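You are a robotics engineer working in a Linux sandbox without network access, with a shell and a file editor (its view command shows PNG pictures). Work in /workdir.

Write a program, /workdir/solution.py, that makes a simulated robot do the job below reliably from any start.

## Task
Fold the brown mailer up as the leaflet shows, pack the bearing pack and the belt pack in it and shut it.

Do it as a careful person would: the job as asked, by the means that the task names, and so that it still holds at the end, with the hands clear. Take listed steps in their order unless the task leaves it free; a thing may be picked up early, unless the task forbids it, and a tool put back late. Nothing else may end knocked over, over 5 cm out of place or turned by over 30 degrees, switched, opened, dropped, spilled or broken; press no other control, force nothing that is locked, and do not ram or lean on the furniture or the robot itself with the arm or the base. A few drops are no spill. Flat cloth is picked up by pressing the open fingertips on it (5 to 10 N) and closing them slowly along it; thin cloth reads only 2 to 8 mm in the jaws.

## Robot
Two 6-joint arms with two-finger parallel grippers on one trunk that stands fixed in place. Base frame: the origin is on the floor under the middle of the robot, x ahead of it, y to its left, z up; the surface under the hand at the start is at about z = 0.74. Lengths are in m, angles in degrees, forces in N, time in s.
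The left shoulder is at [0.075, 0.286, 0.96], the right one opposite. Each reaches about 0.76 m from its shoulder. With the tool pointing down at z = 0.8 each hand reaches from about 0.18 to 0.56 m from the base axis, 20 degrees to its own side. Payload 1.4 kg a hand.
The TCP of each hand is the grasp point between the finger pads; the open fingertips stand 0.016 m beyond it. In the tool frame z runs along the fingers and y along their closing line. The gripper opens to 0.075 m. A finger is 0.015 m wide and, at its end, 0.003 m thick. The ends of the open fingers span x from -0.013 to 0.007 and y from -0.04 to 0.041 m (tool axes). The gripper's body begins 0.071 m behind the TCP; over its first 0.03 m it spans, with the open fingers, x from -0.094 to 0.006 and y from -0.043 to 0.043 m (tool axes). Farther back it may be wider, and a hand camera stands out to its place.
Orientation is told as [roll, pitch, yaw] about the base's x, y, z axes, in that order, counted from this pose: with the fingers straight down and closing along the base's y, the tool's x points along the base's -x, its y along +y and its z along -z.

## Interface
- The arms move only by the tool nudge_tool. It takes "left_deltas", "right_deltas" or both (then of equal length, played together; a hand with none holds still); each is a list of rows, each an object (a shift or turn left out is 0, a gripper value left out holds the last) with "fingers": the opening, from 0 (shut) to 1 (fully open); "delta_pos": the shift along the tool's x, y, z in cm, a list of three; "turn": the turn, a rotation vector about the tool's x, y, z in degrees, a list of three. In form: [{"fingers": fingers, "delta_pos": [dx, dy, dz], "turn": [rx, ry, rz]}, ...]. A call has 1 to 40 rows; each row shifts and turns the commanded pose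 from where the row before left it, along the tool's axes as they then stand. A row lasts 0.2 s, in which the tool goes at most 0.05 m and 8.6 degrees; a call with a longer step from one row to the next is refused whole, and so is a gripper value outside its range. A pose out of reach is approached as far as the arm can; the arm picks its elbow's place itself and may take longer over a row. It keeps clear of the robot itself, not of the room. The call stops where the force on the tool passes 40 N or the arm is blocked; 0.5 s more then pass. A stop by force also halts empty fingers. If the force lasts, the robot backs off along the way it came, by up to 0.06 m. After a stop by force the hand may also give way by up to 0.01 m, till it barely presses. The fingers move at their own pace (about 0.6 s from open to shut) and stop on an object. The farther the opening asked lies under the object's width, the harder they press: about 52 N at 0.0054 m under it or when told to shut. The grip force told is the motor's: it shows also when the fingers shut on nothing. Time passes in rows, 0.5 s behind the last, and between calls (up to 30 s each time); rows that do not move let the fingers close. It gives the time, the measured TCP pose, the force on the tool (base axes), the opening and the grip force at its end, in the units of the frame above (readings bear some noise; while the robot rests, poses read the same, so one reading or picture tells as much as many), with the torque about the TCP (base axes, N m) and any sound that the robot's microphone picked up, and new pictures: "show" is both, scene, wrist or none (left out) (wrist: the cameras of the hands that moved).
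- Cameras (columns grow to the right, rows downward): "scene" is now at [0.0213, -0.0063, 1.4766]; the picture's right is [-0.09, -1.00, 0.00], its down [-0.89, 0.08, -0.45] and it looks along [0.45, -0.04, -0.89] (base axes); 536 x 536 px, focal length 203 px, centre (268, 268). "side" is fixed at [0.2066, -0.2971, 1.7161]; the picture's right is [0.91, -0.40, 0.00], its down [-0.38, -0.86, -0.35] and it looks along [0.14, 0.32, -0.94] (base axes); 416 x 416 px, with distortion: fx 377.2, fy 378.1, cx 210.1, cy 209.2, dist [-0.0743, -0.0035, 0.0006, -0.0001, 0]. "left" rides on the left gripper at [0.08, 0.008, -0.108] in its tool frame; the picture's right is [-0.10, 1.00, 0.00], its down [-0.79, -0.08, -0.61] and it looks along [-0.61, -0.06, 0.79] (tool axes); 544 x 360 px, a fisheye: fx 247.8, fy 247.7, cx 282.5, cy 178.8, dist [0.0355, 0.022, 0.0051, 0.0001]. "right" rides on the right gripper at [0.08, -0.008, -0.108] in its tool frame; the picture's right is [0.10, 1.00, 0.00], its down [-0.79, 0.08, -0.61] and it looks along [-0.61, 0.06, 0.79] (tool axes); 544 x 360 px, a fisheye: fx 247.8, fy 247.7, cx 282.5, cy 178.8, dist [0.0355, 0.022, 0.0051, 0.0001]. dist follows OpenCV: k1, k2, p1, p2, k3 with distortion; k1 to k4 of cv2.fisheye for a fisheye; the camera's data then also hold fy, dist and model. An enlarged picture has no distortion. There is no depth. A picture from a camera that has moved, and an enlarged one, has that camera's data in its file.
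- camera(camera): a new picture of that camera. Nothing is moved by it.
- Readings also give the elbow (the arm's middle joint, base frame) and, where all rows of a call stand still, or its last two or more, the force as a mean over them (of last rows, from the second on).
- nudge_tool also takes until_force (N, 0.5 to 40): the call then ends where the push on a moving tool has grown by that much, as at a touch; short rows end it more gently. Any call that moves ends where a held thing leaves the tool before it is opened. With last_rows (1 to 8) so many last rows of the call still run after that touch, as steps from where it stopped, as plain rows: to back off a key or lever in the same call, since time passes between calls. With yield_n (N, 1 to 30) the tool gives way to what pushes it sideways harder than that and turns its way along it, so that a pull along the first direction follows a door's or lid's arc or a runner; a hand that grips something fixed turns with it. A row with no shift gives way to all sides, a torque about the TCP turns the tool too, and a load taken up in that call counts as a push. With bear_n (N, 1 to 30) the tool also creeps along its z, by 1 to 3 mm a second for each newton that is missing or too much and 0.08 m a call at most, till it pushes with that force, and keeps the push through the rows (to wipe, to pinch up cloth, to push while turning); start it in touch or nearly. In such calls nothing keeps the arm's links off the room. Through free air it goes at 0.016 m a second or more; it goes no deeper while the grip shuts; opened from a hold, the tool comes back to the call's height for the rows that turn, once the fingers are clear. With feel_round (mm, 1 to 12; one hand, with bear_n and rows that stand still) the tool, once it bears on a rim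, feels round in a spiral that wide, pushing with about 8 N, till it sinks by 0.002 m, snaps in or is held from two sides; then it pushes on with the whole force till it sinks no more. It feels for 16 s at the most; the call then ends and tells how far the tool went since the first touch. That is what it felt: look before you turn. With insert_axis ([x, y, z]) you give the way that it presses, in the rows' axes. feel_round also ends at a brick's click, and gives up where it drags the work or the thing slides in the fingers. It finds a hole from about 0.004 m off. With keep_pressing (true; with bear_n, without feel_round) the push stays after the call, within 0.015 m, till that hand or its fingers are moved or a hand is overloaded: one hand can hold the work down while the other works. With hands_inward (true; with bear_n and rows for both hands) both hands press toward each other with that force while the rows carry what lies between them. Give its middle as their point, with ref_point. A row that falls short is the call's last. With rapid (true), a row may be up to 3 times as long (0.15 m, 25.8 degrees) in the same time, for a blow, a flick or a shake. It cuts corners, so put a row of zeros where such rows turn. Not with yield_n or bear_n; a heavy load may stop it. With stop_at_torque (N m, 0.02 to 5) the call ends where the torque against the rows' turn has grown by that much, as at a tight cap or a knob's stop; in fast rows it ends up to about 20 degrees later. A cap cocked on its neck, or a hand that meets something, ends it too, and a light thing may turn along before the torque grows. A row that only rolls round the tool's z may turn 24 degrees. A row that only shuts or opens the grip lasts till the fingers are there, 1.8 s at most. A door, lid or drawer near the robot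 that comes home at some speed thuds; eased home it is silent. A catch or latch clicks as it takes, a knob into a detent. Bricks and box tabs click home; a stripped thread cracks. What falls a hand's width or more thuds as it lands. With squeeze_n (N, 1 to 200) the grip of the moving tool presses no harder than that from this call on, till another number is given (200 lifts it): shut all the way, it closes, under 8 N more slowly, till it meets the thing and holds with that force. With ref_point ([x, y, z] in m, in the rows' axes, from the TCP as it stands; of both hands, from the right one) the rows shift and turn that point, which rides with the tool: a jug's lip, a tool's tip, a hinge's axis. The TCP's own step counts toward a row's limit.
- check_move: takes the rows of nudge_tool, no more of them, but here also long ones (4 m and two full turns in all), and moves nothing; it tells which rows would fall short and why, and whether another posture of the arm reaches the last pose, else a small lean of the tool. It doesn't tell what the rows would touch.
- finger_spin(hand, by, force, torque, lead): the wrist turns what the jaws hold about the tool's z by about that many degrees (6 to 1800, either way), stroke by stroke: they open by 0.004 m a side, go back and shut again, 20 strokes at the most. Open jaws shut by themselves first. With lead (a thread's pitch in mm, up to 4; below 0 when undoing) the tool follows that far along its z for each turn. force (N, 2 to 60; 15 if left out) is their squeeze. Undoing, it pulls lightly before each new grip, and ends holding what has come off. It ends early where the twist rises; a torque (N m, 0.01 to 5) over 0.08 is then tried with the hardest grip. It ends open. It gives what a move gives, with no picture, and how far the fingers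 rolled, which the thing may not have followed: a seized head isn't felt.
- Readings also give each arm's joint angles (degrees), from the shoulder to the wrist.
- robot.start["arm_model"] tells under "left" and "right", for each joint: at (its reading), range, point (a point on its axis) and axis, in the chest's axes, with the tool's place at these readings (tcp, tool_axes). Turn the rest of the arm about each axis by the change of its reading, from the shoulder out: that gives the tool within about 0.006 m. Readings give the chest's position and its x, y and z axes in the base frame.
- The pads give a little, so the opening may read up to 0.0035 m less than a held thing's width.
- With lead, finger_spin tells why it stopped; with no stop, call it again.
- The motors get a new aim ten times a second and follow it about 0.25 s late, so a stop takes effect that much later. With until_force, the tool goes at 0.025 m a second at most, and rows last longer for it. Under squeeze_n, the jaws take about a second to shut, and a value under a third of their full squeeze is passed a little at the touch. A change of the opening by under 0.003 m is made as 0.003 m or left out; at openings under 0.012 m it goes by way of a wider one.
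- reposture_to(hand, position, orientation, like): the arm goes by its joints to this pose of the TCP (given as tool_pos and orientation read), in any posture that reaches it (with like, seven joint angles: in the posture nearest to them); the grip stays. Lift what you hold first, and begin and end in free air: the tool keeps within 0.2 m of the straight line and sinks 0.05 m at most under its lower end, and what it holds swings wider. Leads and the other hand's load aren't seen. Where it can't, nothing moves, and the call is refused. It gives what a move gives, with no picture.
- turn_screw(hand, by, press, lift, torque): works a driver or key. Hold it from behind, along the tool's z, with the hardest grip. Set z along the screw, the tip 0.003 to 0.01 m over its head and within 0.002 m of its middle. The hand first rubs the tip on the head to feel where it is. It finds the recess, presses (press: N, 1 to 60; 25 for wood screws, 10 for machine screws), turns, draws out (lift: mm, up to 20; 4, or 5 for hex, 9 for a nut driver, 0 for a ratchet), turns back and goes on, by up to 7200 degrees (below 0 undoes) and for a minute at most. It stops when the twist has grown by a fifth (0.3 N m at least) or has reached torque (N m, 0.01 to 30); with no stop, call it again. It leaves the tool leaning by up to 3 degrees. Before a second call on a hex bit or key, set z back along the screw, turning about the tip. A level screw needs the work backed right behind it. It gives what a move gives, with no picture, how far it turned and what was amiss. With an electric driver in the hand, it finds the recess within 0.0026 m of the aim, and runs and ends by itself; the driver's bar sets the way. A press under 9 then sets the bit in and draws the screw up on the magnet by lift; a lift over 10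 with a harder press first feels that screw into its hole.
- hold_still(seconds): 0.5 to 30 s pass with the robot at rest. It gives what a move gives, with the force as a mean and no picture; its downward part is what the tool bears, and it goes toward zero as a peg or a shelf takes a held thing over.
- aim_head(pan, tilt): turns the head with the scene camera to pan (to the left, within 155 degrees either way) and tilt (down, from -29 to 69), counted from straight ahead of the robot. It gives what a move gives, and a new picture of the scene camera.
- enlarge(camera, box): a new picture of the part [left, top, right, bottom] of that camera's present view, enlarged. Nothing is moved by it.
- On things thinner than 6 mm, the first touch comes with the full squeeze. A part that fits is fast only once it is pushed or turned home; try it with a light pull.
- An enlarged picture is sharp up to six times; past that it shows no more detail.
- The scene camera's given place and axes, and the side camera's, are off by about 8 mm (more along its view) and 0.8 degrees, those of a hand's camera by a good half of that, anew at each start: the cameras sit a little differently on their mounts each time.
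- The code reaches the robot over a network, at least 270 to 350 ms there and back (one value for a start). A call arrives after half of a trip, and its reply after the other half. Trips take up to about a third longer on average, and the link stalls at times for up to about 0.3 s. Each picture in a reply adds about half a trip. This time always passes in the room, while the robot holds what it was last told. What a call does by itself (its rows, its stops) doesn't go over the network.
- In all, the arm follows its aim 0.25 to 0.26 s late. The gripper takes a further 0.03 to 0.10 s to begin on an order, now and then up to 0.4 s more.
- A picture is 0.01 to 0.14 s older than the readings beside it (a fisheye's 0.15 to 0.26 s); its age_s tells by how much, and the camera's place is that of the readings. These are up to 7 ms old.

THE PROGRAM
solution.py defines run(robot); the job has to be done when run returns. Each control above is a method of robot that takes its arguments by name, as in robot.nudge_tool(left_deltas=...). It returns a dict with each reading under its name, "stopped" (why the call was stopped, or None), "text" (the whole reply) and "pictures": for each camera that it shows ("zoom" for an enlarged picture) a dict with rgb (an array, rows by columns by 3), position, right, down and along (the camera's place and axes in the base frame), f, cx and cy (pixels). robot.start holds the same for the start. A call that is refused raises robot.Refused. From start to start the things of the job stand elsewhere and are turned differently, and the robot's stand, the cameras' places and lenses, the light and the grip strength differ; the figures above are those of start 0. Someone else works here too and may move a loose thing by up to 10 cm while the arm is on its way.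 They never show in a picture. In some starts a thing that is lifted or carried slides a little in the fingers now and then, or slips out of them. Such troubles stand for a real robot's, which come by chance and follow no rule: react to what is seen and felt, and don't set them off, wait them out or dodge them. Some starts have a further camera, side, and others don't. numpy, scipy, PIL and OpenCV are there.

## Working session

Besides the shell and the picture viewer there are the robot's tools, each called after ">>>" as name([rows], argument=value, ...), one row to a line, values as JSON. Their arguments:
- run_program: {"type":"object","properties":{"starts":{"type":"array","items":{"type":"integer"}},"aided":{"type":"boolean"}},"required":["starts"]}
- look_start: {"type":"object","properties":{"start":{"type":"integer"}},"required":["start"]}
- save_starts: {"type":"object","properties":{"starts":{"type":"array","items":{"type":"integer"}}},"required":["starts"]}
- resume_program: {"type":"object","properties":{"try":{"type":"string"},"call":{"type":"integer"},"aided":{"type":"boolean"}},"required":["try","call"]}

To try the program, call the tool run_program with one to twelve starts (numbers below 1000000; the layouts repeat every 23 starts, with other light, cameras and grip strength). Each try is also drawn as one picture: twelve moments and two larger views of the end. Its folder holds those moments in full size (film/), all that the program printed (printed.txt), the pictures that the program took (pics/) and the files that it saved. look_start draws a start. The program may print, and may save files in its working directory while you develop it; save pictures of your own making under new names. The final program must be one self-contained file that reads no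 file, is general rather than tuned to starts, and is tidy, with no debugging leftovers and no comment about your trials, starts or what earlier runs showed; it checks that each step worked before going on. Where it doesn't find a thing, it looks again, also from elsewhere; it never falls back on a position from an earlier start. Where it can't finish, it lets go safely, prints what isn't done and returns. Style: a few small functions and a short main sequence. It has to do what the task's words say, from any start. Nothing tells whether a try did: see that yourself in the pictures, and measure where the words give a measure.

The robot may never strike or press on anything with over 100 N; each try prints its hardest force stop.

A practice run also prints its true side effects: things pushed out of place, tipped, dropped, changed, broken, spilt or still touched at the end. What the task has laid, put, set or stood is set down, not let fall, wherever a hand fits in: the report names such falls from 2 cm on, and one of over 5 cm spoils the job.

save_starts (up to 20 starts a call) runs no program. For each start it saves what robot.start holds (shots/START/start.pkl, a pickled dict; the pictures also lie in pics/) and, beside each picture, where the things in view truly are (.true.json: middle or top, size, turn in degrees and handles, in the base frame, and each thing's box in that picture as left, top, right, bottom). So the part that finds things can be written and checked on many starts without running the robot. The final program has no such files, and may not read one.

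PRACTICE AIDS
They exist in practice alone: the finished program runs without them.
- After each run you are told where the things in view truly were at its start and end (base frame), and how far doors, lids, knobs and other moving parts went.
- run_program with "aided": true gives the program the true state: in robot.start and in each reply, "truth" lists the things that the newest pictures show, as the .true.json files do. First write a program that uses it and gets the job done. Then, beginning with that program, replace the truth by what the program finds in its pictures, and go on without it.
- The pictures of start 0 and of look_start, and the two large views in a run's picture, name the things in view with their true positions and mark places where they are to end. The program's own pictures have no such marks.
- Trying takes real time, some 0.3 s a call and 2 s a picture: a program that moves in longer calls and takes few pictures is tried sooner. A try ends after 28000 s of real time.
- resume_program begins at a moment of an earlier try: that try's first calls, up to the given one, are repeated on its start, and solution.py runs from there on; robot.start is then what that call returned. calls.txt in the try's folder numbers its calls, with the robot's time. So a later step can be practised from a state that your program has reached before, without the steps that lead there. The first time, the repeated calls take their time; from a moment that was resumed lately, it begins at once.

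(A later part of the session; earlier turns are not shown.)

```bash
cd /workdir; cat src/10_base.py src/20_arm.py src/62_sides.py
```

```text
"""Folds the brown mailer as its leaflet shows, packs the two packs and shuts the lid.

Lengths are in mm, angles in degrees, forces in N.  The box frame has its origin on the table under the
middle of the box's floor, X to the box's right, Y toward its lid and Z up.  A side is +1 (right) or -1 (left).
"""
import copy
import re
from collections import namedtuple

import cv2
import numpy as np
from scipy.ndimage import map_coordinates
from scipy.optimize import least_squares
from scipy.spatial.transform import Rotation

X, Y, Z = np.eye(3)
RIGHT, LEFT = 1, -1
SIDES = (RIGHT, LEFT)


class Failed(Exception):
    """A step that could not be done."""


def vec(*values):
    return np.array(values, float)


def unit(v):
    return v / np.maximum(np.linalg.norm(v, axis=-1, keepdims=True), 1e-9)


def dot(a, b):
    return (a * b).sum(-1)


def spin(rotation_vector):
    return cv2.Rodrigues(np.radians(np.asarray(rotation_vector, float)))[0]


def spin_of(matrix):
    return Rotation.from_matrix(matrix).as_rotvec(degrees=True)


def sin(angle):
    return np.sin(np.radians(angle))


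def cos(angle):
    return np.cos(np.radians(angle))


def bearing(x, y):
    return np.degrees(np.arctan2(y, x))


def wrap(angle):
    return (angle + 180) % 360 - 180


# ---------------------------------------------------------------- the mailer

CARD = 3.0
Panel = namedtuple('Panel', 'parent hinge axis outline')


def blank_panels():
    """The die line.  A panel is named by its kind, and by its side too if it comes in a pair."""
    def whole(half):
        return np.array(half + [(-x, y) for x, y in half[::-1]], float)

    def strip(x0, y0, x1, y1):
        return [(x0, -y0), (x1, -y1), (x1, y1), (x0, y0)]

    ear = [(85, 54.5), (129.5, 55), (133.4, 58.5), (133, 90.6), (110, 106.5), (85, 107.5)]
    wing = [(77, 113), (82, 113), (89, 116), (103, 126), (115.5, 140), (125.8, 156), (125.7, 188.5), (77, 205.7)]
    inner = [(153.1, 49.5), (208, 46.5), (208, 37), (210.6, 35.5), (210.6, 18.5), (208, 17)]
    panels = {
        'floor': Panel(None, 0 * X, X, whole([(88.2, -52.5), (88.2, 52.5)])),
        'front': Panel('floor', -52.5 * Y, -X, whole([(85, -52.5), (85, -110), (10.5, -110), (7.5, -102.5), (1, -99.5)])),
        'back': Panel('floor', 52.5 * Y, X, whole([(85, 52.5), (85, 110.5)])),
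        'lid': Panel('back', 110.5 * Y, X, whole([(77, 110.5), (77, 212.2)])),
        'tuck': Panel('lid', 212.2 * Y, X, whole([(72.5, 212.2), (72.5, 243), (70, 253), (62, 262), (52, 264.5)]))}
    for side in SIDES:
        for kind, parent, hinge, outline in (
                ('front ear', 'front', 85, [(x, -y) for x, y in ear]),
                ('back ear', 'back', 85, ear),
                ('wing', 'lid', 77, wing),
                ('outer', 'floor', 88.2, strip(88.2, 53.5, 146.3, 53.5)),
                ('rim', ('outer', side), 146.3, strip(146.3, 49.5, 153.1, 49.5)),
                ('inner', ('rim', side), 153.1, inner + [(x, -y) for x, y in inner[::-1]])):
            panels[kind, side] = Panel(parent, side * hinge * X, -side * Y, np.array(outline) * (side, 1.0))
    return panels


def border(outline, spacing=4):
    """Points along an outline and the outward normal at each."""
    turning = np.sign(cv2.contourArea(outline.astype('float32'), True))
    points, normals = [], []
    for a, b in zip(outline, np.roll(outline, -1, 0)):
        count = int(np.linalg.norm(b - a) / spacing)
        points += [[*(a + (b - a) * (i + 0.5) / count), 0] for i in range(count)]
        normals += [turning * unit(vec(b[1] - a[1], a[0] - b[0], 0))] * count
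    return np.array(points), np.array(normals)


def stencil(outline):
    mask = np.zeros((1200, 1200), 'uint8')
    return cv2.fillPoly(mask, [np.round(outline * 2 + 600).astype('int32')], 1).astype(bool)


PANELS = blank_panels()
BORDERS = {name: border(panel.outline) for name, panel in PANELS.items()}
STENCILS = {name: stencil(panel.outline) for name, panel in PANELS.items()}
MIDDLE = vec(0, 45, 0)          # the flat blank's centre of mass


class Box:
    """Where the mailer lies, the direction of its Y, and how far each crease is folded."""

    def __init__(self, origin, heading, folds=None):
        self.origin, self.heading, self.folds = np.array(origin, float), heading, dict(folds or {})
        self.axes = spin((heading - 90) * Z)

    def point(self, local):
        return self.origin + np.asarray(local) @ self.axes.T

    def local(self, point):
        return (np.asarray(point) - self.origin) @ self.axes

    def changed(self, shift=(0, 0, 0), folds=None):
        """A copy, shifted by x, y and a turn, with some folds replaced."""
        return Box(self.origin + (*shift[:2], 0), self.heading + shift[2], {**self.folds, **(folds or {})})

    def frames(self):
        """For each panel, the map from the die line to its mid-plane in the base frame."""
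        frames = {None: (self.axes, self.origin + CARD / 2 * Z)}
        for name, panel in PANELS.items():
            axes, origin = frames[panel.parent]
            fold = spin(panel.axis * self.folds.get(name, 0))
            frames[name] = axes @ fold, origin + axes @ (panel.hinge - fold @ panel.hinge)
        del frames[None]
        return frames

    def edges(self):
        """Points on all panels' borders, their outward normals and their panels' normals."""
        parts = [(BORDERS[name][0] @ axes.T + origin, BORDERS[name][1] @ axes.T, np.tile(axes[:, 2], (len(BORDERS[name][0]), 1)))
                 for name, (axes, origin) in self.frames().items()]
        return [np.vstack(part) for part in zip(*parts)]

    def middle(self):
        """About where the centre of mass lies, in the box frame."""
        return MIDDLE * (1 + 2 * cos(self.folds.get('back', 0))) / 3

    def first_hit(self, eye, points):
        """At what share of the way from the eye to each point the card is met (inf for never)."""
        nearest = np.full(len(points), np.inf)
        for name, (axes, origin) in self.frames().items():
            start, rays = (eye - origin) @ axes, (points - eye) @ axes
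            share = -start[2] / (rays[:, 2] + 1e-9)
            u, v = np.clip((start[:2] + rays[:, :2] * share[:, None]) * 2 + 600.5, 0, 1199).astype(int).T
            nearest = np.where(STENCILS[name][v, u] & (share > 0), np.minimum(nearest, share), nearest)
        return nearest


# ---------------------------------------------------------------- the arms

LIMITS = vec([-148, 173], [-88, 118], [2, 175], [-88, 88], [2, 178], [-118, 118])
UPPER_ARM, FOREARM, FOREARM_BEND, WRIST, HAND, HAND_OFFSET, TIP = 264, 252.3, 13.76, 74, 182.3, 44, 16
MOTOR_GIVE = np.degrees(0.001 / vec(60, 60, 50, 10, 10, 10))    # degrees per N mm; this shows in the readings
WRIST_GIVE = vec(0, 0, 0, 0.0012, 0.0012, 0.0012)               # degrees per N mm; this does not
FRICTION_LAG = vec(0.28, 0.3, 0.28, 0.7, 0.75, 0.75)            # by which an unloaded joint trails its command
LOAD_FRICTION = 0.12
WEIGHTS = vec(0, 26, 20, 9.8, 9.8, 9.8)                         # what each joint carries, reckoned at the hand
BACKLASH = 0.1
TRUNK_FRONT = 170
POINTING_DOWN = np.diag([-1.0, 1.0, -1.0])
NO_FORCE = np.zeros(3)
Way = namedtuple('Way', 'tip tool force grip', defaults=(NO_FORCE, None))


def tool(sail=0, back=0, out=0):
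    """The right hand's axes in the box frame.  The fingers' slanted edge (the sail) first points along Y;
    the hand then leans back toward -Y and out toward X, and the whole is turned about Z by `sail`."""
    return spin(sail * Z) @ spin(out * Y) @ spin(back * X) @ spin(90 * Z) @ POINTING_DOWN


class Arm:
    """Kinematics of one arm, with its errors of build, and the pose that it was last told."""

    def __init__(self, side):
        self.side, self.name = side, 'right' if side == RIGHT else 'left'
        self.shoulder = vec(60, -300 * side, 960)
        self.errors = np.zeros((6, 3))      # six joint zeros, base shift and turn, camera shift and turn
        self.friction, self.going = FRICTION_LAG.copy(), np.zeros(6)
        self.as_read = self.joints = self.opening = self.command = self.aim = self.turning_point = None

    def forward(self, q):
        """The fingertips' nominal place, the tool's axes, and the joints' levers for a force at a point."""
        out = vec(cos(q[0]), self.side * sin(q[0]), 0)
        across, pitch = np.cross(Z, out), q[1] + q[2] + q[3]

        def link(angle):
            return sin(angle) * out + cos(angle) * Z

        upper = self.shoulder + 20 * out
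        elbow = upper + UPPER_ARM * link(q[1])
        fore = elbow + FOREARM * link(q[1] + q[2] - FOREARM_BEND)
        wrist = fore + WRIST * link(pitch)
        yaw_axis = self.side * link(pitch + 90)
        axes = spin(yaw_axis * (q[4] - 90)) @ np.c_[link(pitch + 90), across, link(pitch)]
        axes = axes @ spin(self.side * q[5] * Z)
        tip = wrist + HAND * axes[:, 2] + HAND_OFFSET * axes[:, 0]
        joint_axes = [self.side * Z, across, across, across, yaw_axis, self.side * axes[:, 2]]
        return tip, axes, lambda point: np.cross(joint_axes, point - np.array([self.shoulder, upper, elbow, fore, wrist, wrist]))

    def inverse(self, tip, axes):
        """The joint angles for a pose, or for an array of poses."""
        tool_x, tool_y, tool_z = np.moveaxis(axes, -1, 0)
        wrist = tip - HAND * tool_z - HAND_OFFSET * tool_x - self.shoulder
        out = unit(wrist * (1, 1, 0))
        pitch = bearing(tool_z[..., 2], dot(tool_z, out)) % 360
        yaw = np.degrees(np.arcsin(np.clip(dot(tool_z, np.cross(Z, out)), -1, 1)))
        unrolled = cos(pitch)[..., None] * out - sin(pitch)[..., None] * Z
        roll = bearing(dot(unrolled, tool_x), -dot(unrolled, tool_y))
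        r, z = dot(wrist, out) - 20 - WRIST * sin(pitch), wrist[..., 2] - WRIST * cos(pitch)
        elbow = np.degrees(np.arccos(np.clip((r * r + z * z - UPPER_ARM ** 2 - FOREARM ** 2) / (2 * UPPER_ARM * FOREARM), -1, 1)))
        lift = bearing(z, r) - bearing(UPPER_ARM + FOREARM * cos(elbow), FOREARM * sin(elbow))
        elbow += FOREARM_BEND
        return np.stack([self.side * bearing(out[..., 0], out[..., 1]), lift, elbow, pitch - lift - elbow,
                         90 - self.side * yaw, self.side * roll], -1)

    def torques(self, q, force=NO_FORCE):
        """The joints' torques from the arm's weight, and for a push of the fingertips."""
        tip, axes, levers = self.forward(q)
        return -WEIGHTS * levers(tip - axes @ vec(35, 0, 140))[:, 2], levers(tip) @ force

    def sag(self, q):
        return WRIST_GIVE * self.torques(q)[0]

    def lag(self, q, force=NO_FORCE):
        weight, push = self.torques(q, force)
        return self.friction + LOAD_FRICTION * MOTOR_GIVE * abs(weight - push)

    def pose(self, q=None, errors=None):
        """Where the fingertips and the tool truly are at these joint readings."""
        q, errors = self.joints if q is None else q, self.errors if errors is None else errors
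        tip, axes, _ = self.forward(q + errors[:2].ravel() + self.sag(q))
        tilt = spin(errors[3])
        return self.shoulder + errors[2] + tilt @ (tip - self.shoulder), tilt @ axes

    def solve(self, way):
        tilt = spin(-self.errors[3])
        q = self.inverse(self.shoulder + tilt @ (way.tip - self.shoulder - self.errors[2]), tilt @ way.tool)
        return q - self.errors[:2].ravel() - self.sag(q)

    def outline(self, way, q):
        """Outermost points of the hand, its camera and the wrist."""
        width = 37 + (self.opening if way.grip is None else way.grip) / 2
        points = [way.tip + way.tool @ vec(*point) for point in (
            (0, 0, 0), (-81, width, -86), (-81, -width, -86), (6, width, -86), (6, -width, -86), (100, 0, -128), (-HAND_OFFSET, 0, -HAND))]
        pitch = q[..., 1:4].sum(-1, keepdims=True)
        return np.array(points + [points[-1] - WRIST * (sin(pitch) * unit((points[-1] - self.shoulder) * (1, 1, 0)) + cos(pitch) * Z)])

    def margin(self, way):
        """How many degrees the joints have to spare at a pose.  A nearly straight elbow and the trunk count as limits."""
        q = self.inverse(way.tip, way.tool)
        x, _, z = np.moveaxis(self.outline(way, q), -1, 0)
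        trunk = np.minimum(np.min(x[:-2] + 0.75 * np.maximum(z[:-2] - 860, 0), 0), np.min(x[-2:] + 0.4 * np.maximum(z[-2:] - 910, 0), 0))
        return np.min([np.minimum(q - LIMITS[:, 0], LIMITS[:, 1] - q).min(-1), (q[..., 2] - FOREARM_BEND - 12) / 2, (trunk - TRUNK_FRONT) / 3], 0)

    def read(self, reading):
        axes = Rotation.from_euler('xyz', reading[self.name + '_orientation'], degrees=True).as_matrix() @ POINTING_DOWN
        self.as_read = 1000 * vec(*reading[self.name + '_tool_pos']) + TIP * axes[:, 2], axes
        self.joints = self.inverse(*self.as_read) - BACKLASH * self.going
        self.opening = 1000 * reading[self.name + '_opening']

    def steps(self, ways, pace):
        """The poses, one for each row, on straight lines through the ways."""
        steps, last = [], self.aim
        for way in ways:
            turn, swing = spin_of(last.tool.T @ way.tool), abs(self.inverse(*way[:2]) - self.inverse(*last[:2]))[:5].max()
            count = int(np.ceil(max(max(np.linalg.norm(way.tip - last.tip), 4.5 * swing) / pace, np.linalg.norm(turn) / 7,
                                    np.linalg.norm(way.force - last.force) / 4, 1)))
            steps += [Way(last.tip + (way.tip - last.tip) * share, last.tool @ spin(turn * share),
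                          last.force + (way.force - last.force) * share, way.grip)
                      for share in np.arange(1, count + 1) / count]
            last = way
        return steps

    def glide(self, way):
        """The poses, one for each row, on a straight line in joint space."""
        start, end = self.solve(self.aim), self.solve(way)
        poses = [self.pose(start + (end - start) * share) for share in np.linspace(0, 1, 9)]
        count = 1 + int(8 * max(max(np.linalg.norm(b[0] - a[0]) / 44, np.linalg.norm(spin_of(a[1].T @ b[1])) / 7.8)
                                for a, b in zip(poses, poses[1:])))
        return [Way(*self.pose(start + (end - start) * i / count), grip=way.grip) for i in range(1, count)] + [way]

    def rows(self, steps):
        """Rows for the steps, each with the state after it.  The command leads each joint by its friction
        and by what the soft joint gives under the step's force."""
        rows, (point, axes), going, turning_point = [], self.command, self.going, self.turning_point
        for step in steps:
            q = self.solve(step)
            moving = (abs(q - turning_point) > 0.3) | ((q - turning_point) * going > 0)
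            going, turning_point = np.where(moving, np.sign(q - turning_point), going), np.where(moving, q, turning_point)
            told = q + going * self.lag(q, step.force) + (MOTOR_GIVE + WRIST_GIVE) * self.torques(q, step.force)[1]
            tip, new_axes, _ = self.forward(np.clip(told, LIMITS[:, 0] + 1, LIMITS[:, 1] - 1))
            shift, turn = (tip - TIP * new_axes[:, 2] - point) @ axes, spin_of(axes.T @ new_axes)
            share = 1 / max(1, np.linalg.norm(shift) / 49, np.linalg.norm(turn) / 8.5)
            point, axes = point + axes @ shift * share, axes @ spin(turn * share)
            row = {'delta_pos': list(shift * share / 10), 'turn': list(turn * share)}
            rows.append((row if step.grip is None else {**row, 'fingers': step.grip / 75}, ((point, axes), step, going, turning_point)))
        return rows

    def learn_lag(self, travel):
        """After a move through free air, notes how far the joints that moved have stayed behind."""
        point, axes = self.command
        behind = self.inverse(point + TIP * axes[:, 2], axes) - self.joints
        self.friction += 0.3 * np.clip(behind * self.going - self.lag(self.joints), -0.5, 0.5) * (travel * self.going > 1.5)


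ON_FRONT_WALL = Way(vec(38, -55, 34), tool(90, 38, -5))


def hold_front_wall(holder, force=10):
    tip, axes, *_ = ON_FRONT_WALL
    holder.fly(Way(tip + (12, -8, 60), axes, grip=48))
    holder.move(Way(tip - 3 * Y, axes), Way(tip, axes), Way(tip, axes, grip=SHUT))
    holder.move(Way(tip, axes, -force * Z))


def release_front_wall(holder):
    tip, axes, *_ = ON_FRONT_WALL
    holder.move(Way(tip, axes), Way(tip, axes, grip=36), Way(tip + (12, -8, 60), axes))
    holder.park()


def push_ear(hand, end, start, over, axes_at):
    """Sweeps the shut fingers round the hinge of the front (-1) or the back (+1) ear."""
    def behind(angle, out=0, force=0):
        wall = 85 if end < 0 else 78
        up, inward = swung(0, end * Y, 1, wall), swung(0, end * Y, 0, wall, 1)
        along, push = cos(angle) * X + sin(angle) * inward, cos(angle) * inward - sin(angle) * X
        return Way(vec(85 + out, end * 52.5, 1.5 + out / 3) + 22 * up + 36 * along - 4 * push, axes_at(angle), force * push, SHUT)

    rest = 0.6 * over - 25
    hand.fly(behind(start, 75))
    hand.move(behind(start, 30), *[behind(angle, 0, np.interp(angle, (start, start + 60), (0, 1.2))) for angle in np.linspace(start, over, 18)])
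    hand.move(*[behind(angle) for angle in np.linspace(over, rest, 7)], behind(rest, 75))


def fold_ears(hand, holder):
    hold_front_wall(holder)
    hand.look('back')
    push_ear(hand, 1, -40, 100, lambda angle: tool(0, np.interp(angle, (-20, 80), (0, 32)), 45))
    push_ear(hand, 1, 25, 155, lambda angle: tool(90, np.interp(angle, (60, 130), (36, 27)), -32))
    push_ear(hand, -1, -50, 155, lambda angle: tool(90, 35, np.interp(angle, (100, 140), (-15, -3))))
    hand.park()
    release_front_wall(holder)


def straighten_back_wall(hand):
    """The back wall sags at the least jolt; a light push on the lid sets it up again."""
    def behind(x, y, z):
        return Way(vec(x, y, z), tool(0, 15, 45), grip=SHUT)

    hand.fly(behind(200, 20, 135), behind(160, 100, 105))
    hand.move(behind(65, 100, 95), behind(65, 40, 95), behind(65, 95, 95), behind(160, 95, 105), behind(200, 20, 135))


def roll_side_wall(hand, holder, lift=True, leave=True):
    """Lifts the side flap, leads it over the ears and pinches it together till its tabs are in their slots."""
    def pushing(point, out, grip=SHUT, force=NO_FORCE):
        return with_pad(point, tool(0, np.interp(point[0], (130, 185), (35, 15)), out), -X, force, grip)

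    def under(angle, force=0):
        return pushing(swung(vec(88.2, -10, 1.5), X, 96, angle, -3), np.interp(angle, (40, 90), (45, 25)), SHUT, swung(0, X, 0, angle, force))

    def over(angle):
        point = swung(vec(85, -10, 60), X, 38, angle, -3)
        return pushing(point, np.interp(angle, (90, 150), (25, 12)), np.interp(angle, (90, 135), (SHUT, OPEN)), swung(0, X, 0, angle, np.interp(angle, (90, 180), (1.2, 3))))

    hold_front_wall(holder)
    if lift:
        hand.look()
        hand.fly(pushing(vec(245, -20, 40), 45))
        holder.move(ON_FRONT_WALL._replace(tip=ON_FRONT_WALL.tip + (0, 4, 32)))
        hand.move(pushing(vec(228, -20, 7), 45), pushing(vec(188, -20, 7), 45), under(15))
        holder.move(ON_FRONT_WALL, ON_FRONT_WALL, ON_FRONT_WALL._replace(force=-10 * Z), pace=12)
        hand.move(*[under(angle, 1) for angle in range(20, 81, 10)], *[under(angle) for angle in range(70, 19, -10)], pushing(vec(245, -20, 40), 45))
    straighten_back_wall(hand)
    hand.fly(pushing(vec(225, -10, 80), 45))
    hand.look('outer', 'rim', 'inner')
    hand.move(pushing(vec(225, -10, 20), 45), under(10), *[under(angle, np.interp(angle, (20, 70), (0, 1))) for angle in range(20, 91, 10)])
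    hand.move(*[over(angle) for angle in range(90, 196, 7)])
    hand.move(pushing(vec(45, -10, 48), 10, 58, -2 * Z), pushing(vec(48, -10, 40), 8, 48, -Z), pushing(vec(54, -10, 30), 5, 39))
```

```bash
cd /workdir; cat src/40_cell.py src/60_fold.py src/80_jobs.py; cat dev/common.py dev/hook.py dev/x.py dev/mk.py dev/l.sh dev/clr.py
```

```text
# ---------------------------------------------------------------- the robot

OPEN, SHUT = 75, 0


class Cell:
    """The robot, and what is known of the table and the mailer."""

    def __init__(self, robot):
        self.robot, self.reading = robot, robot.start
        self.arms = {side: Arm(side) for side in SIDES}
        self.head, self.head_errors = View(robot.start['pictures']['scene']), np.zeros((2, 3))
        self.box = self.table = None
        self.sightings, self.packs = [], {}
        self.note(robot.start)

    def note(self, reading):
        self.reading = reading
        for arm in self.arms.values():
            arm.read(reading)

    def play(self, steps, settle=1):
        """Runs the steps of one or both arms."""
        count = max(map(len, steps.values())) + settle
        plans = {side: self.arms[side].rows(part + part[-1:] * (count - len(part))) for side, part in steps.items()}
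        for first in range(0, count, 40):
            reply = self.robot.nudge_tool(**{self.arms[side].name + '_deltas': [row for row, _ in plan[first:first + 40]]
                                             for side, plan in plans.items()})
            for side, plan in plans.items():
                arm = self.arms[side]
                arm.command, arm.aim, arm.going, arm.turning_point = plan[:first + 40][-1][1]
            self.note(reply)
            if reply['stopped'] or re.search('short', reply['text']):
                self.withdraw()
                raise Failed(f'a move was cut short: {reply["stopped"] or "out of reach"}')

    def check_reach(self, side, ways):
        if min(self.arms[side].margin(way) for way in ways) < 0:
            raise Failed(f'the {self.arms[side].name} hand cannot reach its work')

    def move(self, side, *ways, pace=25):
        """Moves a hand along straight lines."""
        self.check_reach(side, ways)
        self.play({side: self.arms[side].steps(ways, pace)})

    def fly(self, goals):
        """Moves hands through free air, each by its ways in turn."""
        steps, starts = {}, {}
        for side, ways in goals.items():
            self.check_reach(side, ways)
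            arm, steps[side] = copy.copy(self.arms[side]), []
            for way in ways:
                steps[side] += arm.glide(way)
                arm.aim = way
            starts[side] = arm.solve(steps[side][-3:][0]) if len(steps[side]) > 2 else arm.joints
        self.play(steps, settle=2)
        for side, start in starts.items():
            self.arms[side].learn_lag(self.arms[side].joints - start)

    def parking(self, side):
        return Way(vec(225, -300 * side, 930), POINTING_DOWN)

    def park(self, *sides):
        self.fly({side: [self.parking(side)] for side in sides})

    def repose(self, side):
        """Sends a hand to its parking pose by its joints, which also makes its command known."""
        arm, way = self.arms[side], self.parking(side)
        like = list(arm.solve(way))
        self.note(self.robot.reposture_to(hand=arm.name, position=list((way.tip + TIP * Z) / 1000), orientation=[0, 0, 0],
                                          like=like[:2] + [0] + like[2:]))
        arm.command, arm.aim = (way.tip + TIP * Z, way.tool), Way(*arm.pose())
        arm.going, arm.turning_point = np.zeros(6), arm.joints

    def withdraw(self):
        """Draws both hands back along their fingers and parks them, wherever they were stopped."""
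        for side, arm in self.arms.items():
            if arm.pose()[0][2] < 900:
                self.note(self.robot.nudge_tool(**{arm.name + '_deltas': [{'delta_pos': [0, 0, -2.5]}] * 5}))
            self.repose(side)

    def look(self, point, radius):
        """An enlarged picture from the head, of a ball round the point."""
        self.head.correct(self.head_errors)
        centre, half = self.head.project(point), radius * self.head.lens['f'] / ((point - self.head.eye) @ self.head.axes[:, 2])
        corners = np.clip(np.r_[centre - half, centre + half], 0, 2 * self.head.lens['cx'])
        return View(self.robot.enlarge(camera='scene', box=[int(c) for c in corners])['pictures']['zoom']).correct(self.head_errors)

    def overview(self):
        return View(self.robot.camera(camera='scene')['pictures']['scene']).correct(self.head_errors)

    def track(self, *creases):
        """Looks where the mailer is now and how far the named creases are folded; searches for it if it was moved."""
        for attempt in range(3):
            guess = search_mailer(self.overview(), self.box)[1] if attempt else self.box
            found = fit_mailer(self.look(guess.point((0, 30, 20)), 260), guess, creases)
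            if found:
                self.box = found
                return
        raise Failed('the mailer is not where, or not folded as, it should be')

    def look_from_hand(self, side):
        arm = self.arms[side]
        return View(self.robot.camera(camera=arm.name)['pictures'][arm.name], arm).correct(arm.errors)


def placed(frame, side, way):
    """A way given in a box's frame for the right hand, in the base frame; mirrored if it is for the left."""
    mirror = frame.axes * (side, 1, 1)
    return Way(frame.origin + mirror @ way.tip, mirror @ way.tool * (1, side, 1), mirror @ way.force, way.grip)


class Rehearsal:
    """Stands in for a hand and only notes the ways that it is sent."""

    def __init__(self, side):
        self.side, self.ways = side, []

    def note(self, ways):
        for way in ways:
            self.ways.append(way._replace(grip=self.ways[-1].grip) if way.grip is None and self.ways else way)

    def fly(self, *ways):
        self.note(ways)

    def move(self, *ways, pace=25):
        self.note(ways)

    def park(self):
        pass

    def look(self, *kinds):
        pass

    def press(self, point, axes, force, grip):
        """Comes down on a point and presses on it."""
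        self.fly(Way(point + 40 * Z, axes, grip=grip))
        self.move(Way(point + 10 * Z, axes), Way(point, axes), Way(point, axes), Way(point, axes, -force * Z), pace=12)

    def back_off(self, distance=70):
        tip, axes, *_ = self.ways[-1]
        self.move(Way(tip, axes), Way(tip - distance * axes[:, 2], axes))

    def leave(self, distance=70):
        self.back_off(distance)
        self.park()


class Hand(Rehearsal):
    """A hand at work.  Its ways are written as for the right hand, in the mailer's frame or another."""

    def __init__(self, cell, side, frame=None):
        super().__init__(side)
        self.cell, self.arm, self.frame = cell, cell.arms[side], frame or cell.box

    def placed(self, ways):
        self.note(ways)
        return [placed(self.frame, self.side, way) for way in ways]

    def fly(self, *ways):
        self.cell.fly({self.side: self.placed(ways)})

    def move(self, *ways, pace=25):
        self.cell.move(self.side, *self.placed(ways), pace=pace)

    def park(self):
        self.cell.park(self.side)

    def look(self, *kinds):
        """Sets the frame anew where the mailer is seen now.  The named creases on this hand's side may have changed."""
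        self.cell.track(*[kind if kind in PANELS else (kind, self.side) for kind in kinds])
        self.frame = self.cell.box

    def miss(self):
        """How far the fingertips are from where they were sent."""
        return (self.arm.pose()[0] - self.arm.aim.tip) @ self.frame.axes * (self.side, 1, 1)
# ---------------------------------------------------------------- folding

HOLD = 15


def swung(hinge, outward, radius, angle, offset=0):
    """A point of a panel that lay along `outward` from its hinge and has risen by the angle, `offset` off its inner face."""
    return hinge + radius * (cos(angle) * outward + sin(angle) * Z) + offset * (cos(angle) * Z - sin(angle) * outward)


def with_pad(point, axes, outward, force=NO_FORCE, grip=OPEN):
    """The way that puts the pad of the open hand's outer finger at a point."""
    return Way(point - grip / 2 * axes[:, 1] * np.sign(axes[:, 1] @ outward), axes, force, grip)


def lift_edge(hand, hinge, outward, radius, axes, top):
    """Catches a flat panel's edge on a finger pad and leads it up along its arc.  The pad keeps pressing toward the hinge."""
    def on_edge(angle, push, lift):
        return with_pad(swung(hinge, outward, radius, angle), axes, outward, swung(0, outward, -push, angle, lift), 40)

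    hand.press(with_pad(hinge + (radius + 9) * outward, axes, outward, grip=40).tip, axes, 3, 40)
    hand.move(*[on_edge(0, push, lift) for push, lift in ((1.5, -3), (3, -3), (4.5, -3), (5, -2), (5, -1), (5, 0))],
              *[on_edge(angle, 5, min(0.9, angle / 14)) for angle in np.r_[1:14:2, 15:top + 1:3]],
              on_edge(0.8 * top, 0, 0), on_edge(0.6 * top, 0, 0), on_edge(0.5 * top, -1, 0))


def crease_lid(hand, holder, sail=90):
    """Bends the lid up a little by the tuck flap's edge, so that a finger fits under it."""
    holder.press(vec(0, 88, 5), tool(90, 35, -10), HOLD, SHUT)
    lift_edge(hand, vec(10, 110.5, 1.5), Y, 154, tool(sail, 15, 8 * sin(sail)), 42)
    hand.leave()
    holder.leave()


def under_tuck(angle, out=0):
    return with_pad(swung(vec(50 + out, 52.5, 1.5), Y, 186, angle), spin(max(angle - 20, 0) / 2 * X) @ tool(0, 20, 65), X)


def raise_back_wall(hand, holder):
    holder.press(vec(0, 10, 5), tool(90, 35), HOLD, 60)
    hand.fly(under_tuck(12, 70))
    hand.move(under_tuck(2.5, 50), under_tuck(2.5))
    hand.move(*[under_tuck(angle) for angle in (*range(8, 87, 6), *range(80, 31, -6))], under_tuck(32, 70))
    hand.park()
    holder.leave()


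BEFORE_FRONT_WALL = [Way(vec(20, -124, height), tool(90, 35, -22), grip=SHUT) for height in (90, 14)]


def behind_front_wall(angle, force=0):
    return Way(swung(vec(20, -52.5, 1.5), -Y, 44, angle, np.interp(angle, (20, 60), (-8, -4))),
               tool(90, 35, np.interp(angle, (25, 90), (-42, -34))), swung(0, -Y, 0, angle, force), SHUT)


def lift_front_wall(hand, holder):
    """Rocks the blank onto its half raised back wall, gets a finger under the front wall and bends it up."""
    def straddling(rock, force):
        return Way(vec(25, 52.5, 3) + spin(rock * X) @ vec(0, -12, 7), spin((10 + rock) * X) @ tool(90, 25), -force * Z, OPEN)

    hand.fly(*BEFORE_FRONT_WALL)
    holder.press(*straddling(0, 0)[:2], 2, OPEN)
    holder.move(straddling(-22, 2))
    hand.move(behind_front_wall(22), pace=15)
    holder.move(straddling(0, 4), straddling(5, 8), straddling(5, HOLD))
    hand.move(*[behind_front_wall(angle, 3) for angle in range(24, 70, 5)],
              *[behind_front_wall(angle) for angle in (55, 45, 35, 25)], *BEFORE_FRONT_WALL[::-1])
    hand.park()
    holder.leave()


def fold_front_wall(hand, holder, start=25, over=160):
    holder.press(vec(-14, 30, 5), tool(90, 35), HOLD, SHUT)
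    hand.fly(*BEFORE_FRONT_WALL)
    hand.move(behind_front_wall(start),
              *[behind_front_wall(angle, np.interp(angle, (start, start + 20, 150), (0, 3, 5))) for angle in np.linspace(start, over, 20)])
    hand.move(*[behind_front_wall(angle) for angle in np.linspace(over, 70, 7)])
    hand.leave()
    holder.leave()


def behind_lid(angle, out=0, effort=0):
    """The shut fingers behind the lid, sliding down onto the back wall as that comes over."""
    reach, gap = np.interp(angle, (80, 122, 142), (172, 100, 44)), np.interp(angle, (30, 100), (16, 6))
    crease = swung(vec(55 + out, 52.5, 1.5), Y, min(reach, 58), angle)
    return Way(swung(crease, Y, max(reach - 58, 0), angle + 18 * (reach > 58), -gap),
               tool(0, np.interp(angle, (10, 60, 120), (30, 15, 5)), 45), swung(0, Y, 0, angle, effort / reach), SHUT)


def fold_back_wall(hand, holder, start=10, over=158):
    holder.press(vec(165, 0, 5), tool(90, 38), HOLD, 60)
    hand.fly(behind_lid(start, 110))
    hand.move(behind_lid(start), *[behind_lid(angle, 0, np.interp(angle, (20, 50, 135, 150), (0, 150, 200, 380)))
                                   for angle in np.linspace(start, over, 26)])
    hand.move(*[behind_lid(angle) for angle in np.linspace(over, 60, 12)], behind_lid(60, 110))
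    hand.park()
    holder.leave()


# ---------------------------------------------------------------- the job

Job = namedtuple('Job', 'name methods folds')


def either_hand(work, suits=None):
    return [Method(work, side, suits) for side in SIDES]


JOBS = [
    Job('crease the lid', either_hand(crease_lid), {'lid': 12}),
    Job('raise the back wall', either_hand(raise_back_wall), {'back': 22}),
    Job('lift the front wall', either_hand(lift_front_wall), {'front': 35}),
    Job('fold the front wall up', either_hand(fold_front_wall), {'front': 85}),
    Job('fold the back wall up', either_hand(fold_back_wall), {'back': 79, 'lid': 16}),
    *[Job('fold two ears in', [Method(fold_ears, side)], {('front ear', side): 85, ('back ear', side): 85}) for side in SIDES],
    *[Job('roll a side wall in', [Method(roll_side_wall, side)], {(kind, side): 90 for kind in ('outer', 'rim', 'inner')}) for side in SIDES],
]


def J(cell, s):
    a = cell.arms[s]; p, ax = a.command
    log('     q-aim', a.joints - a.solve(a.aim), 'told-q', a.inverse(p + TIP * ax[:, 2], ax) - a.joints, 'lag', a.going * a.lag(a.joints))
_best_place = best_place
def best_place(cell, jobs):
    goal, count = _best_place(cell, jobs); log('  goal', goal.origin, f'{wrap(goal.heading):.0f}', count); return goal, count
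_drag = drag
def drag(cell, side, path):
    global VERBOSE
    v, VERBOSE = VERBOSE, False; log('  drag', side, np.round(path[0]), np.round(path[-1])); _drag(cell, side, path); VERBOSE = v
def do(cell, first, last=None):
    for i in range(first, (last or first) + 1):
        job = JOBS[i]; m = bring_within_reach(cell, JOBS[i:]); log('--', job.name, m.work.__name__, m.side, f'{best_method(cell, job.methods)[1]:.0f}')
        save(cell, f'pre{i}')
        m.work(Hand(cell, m.side), Hand(cell, -m.side))
        cell.box = cell.box.changed(folds=job.folds); shot(cell, (0, 20, 40), 190); cheat(cell); cell.track(); save(cell, f'j{i}')
PEEK = set()
_hmove = Hand.move
def hmove(self, *ways, **kw):
    _hmove(self, *ways, **kw)
    import sys
    if sys._getframe(1).f_code.co_name in PEEK: shot(self.cell, *PEEK_AT)
Hand.move = hmove
PEEK_AT = ((0, 20, 40), 230)
# ================================================================ dev harness
import pickle, base64, time
np.set_printoptions(precision=1, suppress=True, linewidth=220)
LOG = open('log.txt', 'w')
def log(*a): print(*a, file=LOG, flush=True)
SHORT = {'front wall': 'front', 'back wall': 'back', 'tuck flap': 'tuck', 'lid': 'lid'}
for _s, _n in ((1, 'right'), (-1, 'left')):
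    SHORT.update({f'{_n} {a}': (b, _s) for a, b in (('front ear', 'front ear'), ('back ear', 'back ear'), ('lid wing', 'wing'), ('outer wall', 'outer'), ('wall top', 'rim'), ('inner wall', 'inner'))})
def nm(k): return k if isinstance(k, str) else k[0].replace(' ear', 'E') + 'RL'[k[1] < 0]
class Spy:
    def __init__(s, robot, n=0): s.r = robot; s.start = robot.start; s.Refused = robot.Refused; s.n = n; s.folds = {}; s.things = {}; s.cell = None; s.t = 0; s.pics = []; s.shown = {}
    def __getattr__(s, k):
        def call(**kw):
            r = getattr(s.r, k)(**kw); s.n += 1; s.t = r.get('t', s.t)
            ex = [l for l in r['text'].split('\n') if re.search('sound|short|heard|click|thud|slip|left the', l)]
            if ex or r['stopped']: log('  !!', s.n, r['stopped'], ex)
            t = r.get('truth')
            if t and r.get('pictures'):
                now = {}
                for e in (t['things'] if isinstance(t, dict) else t):
                    n = e['name'].replace('brown mailer ', ''); s.things[n] = e
                    if n in SHORT: now[SHORT[n]] = e['now']
                was = dict(s.shown); s.shown.update({k: v for k, v in now.items() if abs(v - was.get(k, 0)) > 1.5}); s.folds.update(now); m = s.things.get('brown mailer')
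                if m: log(f'  [{s.n}] TRUE', m['centre'], m['yaw'] + 90, 'tilt', m['tilt'], ' '.join(f'{nm(k)}={v:.0f}' for k, v in sorted(now.items(), key=str) if abs(v - was.get(k, 0)) > 1.5 or k in ('back',)))
                s.pics.append((s.n, dict(s.folds), now, copy.deepcopy({k: v for k, v in s.things.items() if k not in SHORT})))
            return r
        return call
_play = Cell.play
def play(self, steps, **kw):
    _play(self, steps, **kw)
    if VERBOSE:
        for side in steps:
            if self.arms[side].aim.tip[2] > 925 and self.arms[side].aim.tip[0] < 230: continue
            a = self.arms[side]; b = self.box or Box((0, 0, 740), 90); t = a.pose()[0]
            log(f'{self.robot.n} {self.robot.t:.0f}s {a.name[0]} aim', b.local(a.aim.tip).round(0), 'err', (t - a.aim.tip) @ b.axes, 'F', (vec(*self.reading[a.name + '_force']) @ b.axes).round(0), f'o {a.opening:.1f}', f'g {self.reading[a.name + "_grasp_force"]:.0f}' * (a.opening > 1 and self.reading[a.name + "_grasp_force"] > 3))
Cell.play = play
VERBOSE = True
def cheat(cell): cell.box = cell.box.changed(folds=cell.robot.folds)
def plain(o):
    if isinstance(o, Way): return ('Way', tuple(o))
    if isinstance(o, Box): return ('Box', o.origin, o.heading, o.folds)
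    if isinstance(o, dict): return ('dict', {k: plain(v) for k, v in o.items()})
    return ('raw', o)
def unplain(o): return Way(*o[1]) if o[0] == 'Way' else Box(*o[1:]) if o[0] == 'Box' else {k: unplain(v) for k, v in o[1].items()} if o[0] == 'dict' else o[1]
def save(cell, name):
    st = dict(n=cell.robot.n, arms={s: {k: plain(v) for k, v in a.__dict__.items()} for s, a in cell.arms.items()}, head=(cell.head.lens, cell.head.told),
              cell={k: plain(v) for k, v in cell.__dict__.items() if k not in ('robot', 'reading', 'arms', 'head', 'sightings', 'table')},
              table=cell.table and cell.table.__dict__, folds=cell.robot.folds)
    pickle.dump(st, open(f'ck_{name}.pkl', 'wb')); pickle.dump(cell.robot.pics, open('truths.pkl', 'wb')); log(f'== checkpoint {name} call {cell.robot.n} t {cell.robot.t:.0f}')
def begin(robot):
    if STATE is None: return Cell(Spy(robot))
    import zlib
    st = pickle.loads(zlib.decompress(base64.b64decode(STATE))); cell = Cell.__new__(Cell); cell.robot = Spy(robot, st['n']); cell.robot.folds = st['folds']; cell.reading = robot.start; cell.sightings = []
    cell.arms = {s: Arm(s) for s in SIDES}
    for s in SIDES: cell.arms[s].__dict__.update({k: unplain(v) for k, v in st['arms'][s].items()})
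    cell.__dict__.update({k: unplain(v) for k, v in st['cell'].items()})
    cell.head = View.__new__(View); cell.head.lens, cell.head.told = st['head']; cell.head.arm = None
    cell.table = None
    if st['table']: cell.table = Table.__new__(Table); cell.table.__dict__.update(st['table'])
    return cell
def shot(cell, at=(0, 20, 40), r=230): return cell.look(cell.box.point(at), r)
_track = Cell.track
def track(self, *names):
    _track(self, *names); b = self.box
    log('  seen', b.origin, f'{b.heading:.1f}', ' '.join(f'{nm(k)}={b.folds[k]:.0f}' for k in names))
Cell.track = track
def run(robot):
    cell = begin(robot); cheat(cell); cell.track()
    hand = Hand(cell, LEFT)
    roll_side_wall(hand, Hand(cell, RIGHT), lift=True, leave=False)
    cell.box = hand.frame; shot(cell); cheat(cell); save(cell, 'loose')
    for grip in (30, 22, 17, 13):
        hand.move(Way(vec(90 - grip / 2, -10, 24), tool(0, 35), grip=grip)); shot(cell, r=130)
    save(cell, 'snug')
    hand.move(Way(vec(85, -10, 24), tool(0, 35), grip=10)); shot(cell, r=130)
    cell.look_from_hand(LEFT); cell.look_from_hand(RIGHT)
"""python3 dev/mk.py experiment.py [RUN checkpoint] -> solution.py (dev build)"""
import sys,glob,base64,zlib,pickle
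src=''.join(open(f).read() for f in sorted(glob.glob('/workdir/src/*.py')))
state='None'
if len(sys.argv)>2:
    run=glob.glob(f'/workdir/runs/{sys.argv[2]}*')[-1]; raw=open(f'{run}/ck_{sys.argv[3]}.pkl','rb').read()
    state=repr(base64.b64encode(zlib.compress(raw)).decode()); print('resume',run.split('/')[-1],'call',pickle.loads(raw)['n'])
out=src+open('/workdir/dev/hook.py').read()+f'\nSTATE = {state}\n'+open('/workdir/dev/common.py').read()+open(sys.argv[1]).read()
compile(out,'solution.py','exec'); open('/workdir/solution.py','w').write(out)
if len(sys.argv)>2:
    import os,types,traceback; os.chdir('/tmp'); g={}; exec(compile(out,'solution.py','exec'),g)
    import numpy as np,itertools; BP=np.array(list(itertools.product((-90,6),(-57,57),(-86,-112)))+list(itertools.product((72,104),(-22,22),(-110,-145)))); lowest=[99]
    worst=[99,None]; said=[]
    def play(self,steps,**kw):
        for s,st in steps.items():
            a=self.arms[s]
            for w in st:
                m=a.margin(w)
                low=(w.tip+BP@w.tool.T)[:,2].min()-740
                if low<lowest[0]: lowest[:]=round(low),a.name,self.box.local(w.tip).round()
                if m<worst[0]: worst[:]=m,(a.name,self.box.local(w.tip).round())
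            a.aim=st[-1]; a.joints=a.solve(a.aim)
            g_=[w.grip for w in st if w.grip is not None]
            if g_: a.opening=g_[-1]
    def check(self,side,ways):
        for w in ways:
            m=self.arms[side].margin(w)
            if m<2 and not said.append(1) and len(said)<5: print('UNREACHABLE',self.arms[side].name,self.box.local(w.tip).round(),self.arms[side].solve(w).round(), 'line',[f.lineno for f in traceback.extract_stack() if f.filename=='solution.py'])
    C=g['Cell']; C.play=play; C.check_reach=check; C.look=C.overview=C.track=C.look_from_hand=lambda *a,**k:None; g['drag_toward']=lambda c,goal:setattr(c,'box',Box_(goal.origin,goal.heading,c.box.folds)); Box_=g['Box']; g['find_packs']=lambda *a:True; g['save']=g['J']=g['check_hold']=lambda *a,**k:None; g['Arm'].learn_lag=lambda *a:None
    try: g['run'](types.SimpleNamespace(start={},Refused=Exception))
    except Exception: print('DRY:',traceback.format_exc()[-500:])
    print('dry run: worst margin %.0f'%worst[0],worst[1],'lowest body',lowest)
#!/bin/bash
# log of the newest run, and a sheet of its zoom pictures
d=$(ls -d /workdir/runs/* | tail -1); cat $d/log.txt | cut -c1-230; python3 /workdir/dev/sheet.py - "${1:-zoom}" "${2:-:}" "${3:-3}" "${4:-480}"
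exec(open('/tmp/ld.py').read())
from scipy.spatial import cKDTree, ConvexHull
def hullpts(P,sp=3):
    P=np.array(P,float); out=[]
    for s in ConvexHull(P).simplices:
        a,b,c=P[s]; n=int(max(np.linalg.norm(a-b),np.linalg.norm(a-c),np.linalg.norm(b-c))/sp)+1
        out+=[a+(b-a)*i/n+(c-a)*j/n for i in range(n+1) for j in range(n+1-i)]
    return np.unique(np.round(np.array(out)/2)*2,axis=0)
def boxp(x,y,z): return [(a,b,c) for a in x for b in y for c in z]
LV=[(0,-6,2),(12,-15,3),(27,-28,5),(45,-45,13),(58,-65,20),(68,-94,25),(86,-94,37)]
def lev(d,xs,t): return [(6,0,-d),(xs,0,-d),(6,t*.6,-d),(max(xs/2,-25),t,-d),(xs,min(t,3+max(d-50,0)),-d)]
FING=np.vstack([hullpts(lev(*a)+lev(*b),2.5) for a,b in zip(LV,LV[1:])])
BODY={'base':hullpts(boxp((-90,6),(-57,57),(-86,-112)),4),'cam':np.vstack([hullpts(boxp((72,104),(-22,14),(-110,-145)),4),hullpts(boxp((6,90),(-8,4),(-118,-128)),4)]),
 'wrist':hullpts([(-44+33*cos(a),33*sin(a),z) for a in range(0,360,45) for z in (-112,-215)],5)}
def parts(way,grip):
    f=np.vstack([FING+(0,grip/2,0),(FING+(0,grip/2,0))*(1,-1,1)])
    P={'tip':f[f[:,2]>-13],'finger':f[(f[:,2]<=-13)&(f[:,2]>-50)],'sail':f[f[:,2]<=-50],**BODY}
    return {k:way.tip+v@way.tool.T for k,v in P.items()}
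PP={n:np.c_[(np.argwhere(STENCILS[n][::4,::4])[:,::-1]*4-600)/2.,np.zeros(STENCILS[n][::4,::4].sum())] for n in PANELS}
B0=Box((0,0,0),90)
def nm(k): return k if isinstance(k,str) else k[0].replace(' ear','E')+'RL'[k[1]<0]
def clr(way,folds,side=1,grip=None,other=None,lim=7):
    g=way.grip if grip is None else grip; P=parts(placed(B0,side,way),g or 0); out=[]
    for n,(ax,o) in Box((0,0,0),90,folds).frames().items():
        T=cKDTree(PP[n]@ax.T+o)
        for k,p in P.items():
            d,i=T.query(p,distance_upper_bound=lim+1.5); j=d.argmin()
            if d[j]<lim+1.5: out.append(f'{k}-{nm(n)} {d[j]-1.5:.0f}')
    for k,p in P.items():
        if k not in('tip','finger') and p[:,2].min()<18: out.append(f'{k}-TABLE {p[:,2].min():.0f}')
    if other is not None:
        Q=np.vstack(list(parts(placed(B0,-side,other),other.grip or 0).values())); d=cKDTree(Q).query(np.vstack(list(P.values())),distance_upper_bound=40)[0].min()
        if d<40: out.append(f'HANDS {d:.0f}')
    return ', '.join(out)
def both(kind,v): return {(kind,1):v,(kind,-1):v}
from scipy.ndimage import distance_transform_edt
DM={n:(distance_transform_edt(~STENCILS[n])/2).astype('float32') for n in PANELS}
def thin(p,sp): return p[np.unique(np.round(p/sp).astype(int),axis=0,return_index=True)[1]]
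FT=thin(FING,4); BT=thin(np.vstack(list(BODY.values())),7)
def gap(way,folds,skip=(),grip=None,dmin=0,frames=None):
    """least distance of the right hand (beyond dmin from the tip) to the card and the table"""
    g=(way.grip if grip is None else grip) or 0; f=FT[FT[:,2]<=-dmin]+(0,g/2,0); P=way.tip+np.vstack([f,f*(1,-1,1),BT])@way.tool.T
    best=(P[len(f)*2:,2].min()-12,'table')
    for n,(ax,o) in (frames or Box((0,0,0),90,folds).frames()).items():
        if n in skip: continue
        L=(P-o)@ax; u,v=np.clip(L[:,:2]*2+600.5,0,1199).astype(int).T
        best=min(best,(float(np.hypot(DM[n][v,u],L[:,2]).min()-1.5),nm(n)))
    return best
ARMS={s:Arm(s) for s in SIDES}
for a in ARMS.values(): a.opening=0
def reach(way,side=1,box=Box((420,0,740),0)): return float(ARMS[side].margin(placed(box,side,way)))
```

```bash
cd /workdir; ls runs | tail -12; ls runs/043*/ runs/046*/ | grep -v pics | head -40; cat runs/043*/log.txt | cut -c1-200 | tail -40; cat /tmp/ld.py
```

```text
041_start0
042_start0
043_start0
044_start0
045_start0
046_start0
047_start0
048_start0
049_start0
050_start0
051_start0
052_start0
runs/043_start0/:
calls.txt
ck_j3.pkl
ck_j4.pkl
ck_pre3.pkl
ck_pre4.pkl
film
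film.png
log.txt
printed.txt
solution.py
truths.pkl

runs/046_start0/:
calls.txt
ck_j5.pkl
ck_j6.pkl
ck_j7.pkl
ck_pre5.pkl
ck_pre6.pkl
ck_pre7.pkl
film
film.png
log.txt
printed.txt
solution.py
truths.pkl
-- fold the front wall up fold_front_wall 1 16
== checkpoint pre3 call 113 t 0
114 274s l aim [14. 30. 45.] err [-1.9 -1.4 -1.8] F [-5. -5.  1.] o 0.0
115 277s l aim [14. 30.  5.] err [-3.6 -4.  -3.5] F [ 0.  2. 24.] o 0.0
116 282s r aim [  20. -124.   14.] err [ 4.8 -6.1 -2.1] F [ 0. -0.  3.] o 0.0
117 288s r aim [ 20. -13.  20.] err [  1.7 -13.8   3.5] F [  6. -17.  21.] o 0.0
  [118] TRUE [0.419, 0.025, 0.741] 21.0 tilt 0 front=148 back=15 frontER=-31 lid=14 frontEL=-31
119 292s r aim [ 20. -71.  41.] err [ 3.4  1.2 -1.2] F [ 0.  6. -5.] o 0.0
  [120] TRUE [0.419, 0.025, 0.741] 21.0 tilt 0 front=80 back=15 frontER=-23 lid=14 frontEL=-23
121 294s r aim [  60. -105.   88.] err [-0.3 -0.3  2.2] F [-2.  5. -2.] o 0.0
122 299s r aim [ 232. -295.  190.] err [ 1.  -3.5  0.2] F [-1.  1. -4.] o 0.0
123 302s l aim [-26.  30.  62.] err [-1.2 -1.4 -2. ] F [ 6.  4. -2.] o 0.0
124 305s l aim [-330.  -86.  190.] err [-0.6 -2.9  0.9] F [4. 2. 1.] o 0.0
  [125] TRUE [0.419, 0.026, 0.742] 21.0 tilt 0 frontEL=-23 frontER=-23 front=80
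  [126] TRUE [0.419, 0.026, 0.742] 21.0 tilt 0 frontEL=-23 frontER=-23 front=80
  [127] TRUE [0.419, 0.026, 0.742] 21.0 tilt 0 frontEL=-23 frontER=-23 front=80
  seen [420.4  20.3 740.3] 20.3 lid=9 back=17 front=66
== checkpoint j3 call 127 t 305
-- fold the back wall up fold_back_wall -1 7
== checkpoint pre4 call 127 t 305
128 313s r aim [165.   0.  45.] err [ 5.2 -1.2 -2.9] F [ -1. -10.   1.] o 60.0
129 316s r aim [165.   0.   5.] err [ 5.3 -1.6 -1. ] F [ 2. -3. 22.] o 60.0
130 320s l aim [-165.  218.   51.] err [ 0.3 -2.5 -3.3] F [-1. -6.  3.] o 0.0
131 327s l aim [-55.  14.  24.] err [  3.7 -26.1  17.7] F [-7.  2. 22.] o 0.0
  [132] TRUE [0.419, 0.026, 0.741] 21.0 tilt 0 lid=19 backEL=-12 frontEL=-23 backER=-12 back=143 front=77
133 334s l aim [-165.  117.  161.] err [-1.6 -0.4 -3.6] F [ 1.  8. -1.] o 0.0
  [134] TRUE [0.419, 0.026, 0.742] 21.0 tilt 0 backER=-5 frontER=-23 backEL=-5 front=75 back=79 lid=16
135 337s l aim [-330.  -86.  190.] err [ 4.6  0.7 -1.2] F [1. 5. 2.] o 0.0
136 340s r aim [208.   0.  60.] err [-0.5 -1.4 -1.1] F [ 0. -1. -3.] o 60.0
137 344s r aim [ 232. -295.  190.] err [-1.   3.3  0.9] F [1. 3. 2.] o 60.0
  [138] TRUE [0.419, 0.026, 0.742] 21.0 tilt 0 frontEL=-23 backEL=-5 frontER=-23 lid=16
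  seen [420.1  20.5 740.3] 20.4 lid=19 back=79 front=66
== checkpoint j4 call 138 t 344
import os,pickle,time,glob,json,sys; os.chdir('/tmp')
for f in sorted(glob.glob('/workdir/src/*.py')): exec(compile(open(f).read(),f,'exec'))
np.set_printoptions(precision=1,suppress=True,linewidth=200)
def loadviews(f):
    out=[]
    for lens,eye,axes,r,b,l in pickle.load(open(f,'rb')):
        v=View.__new__(View); v.lens,v.eye,v.axes=lens,eye,axes; v.red,v.blue,v.light=(x.astype('float32') for x in (r,b,l)); out.append(v)
    return out
```

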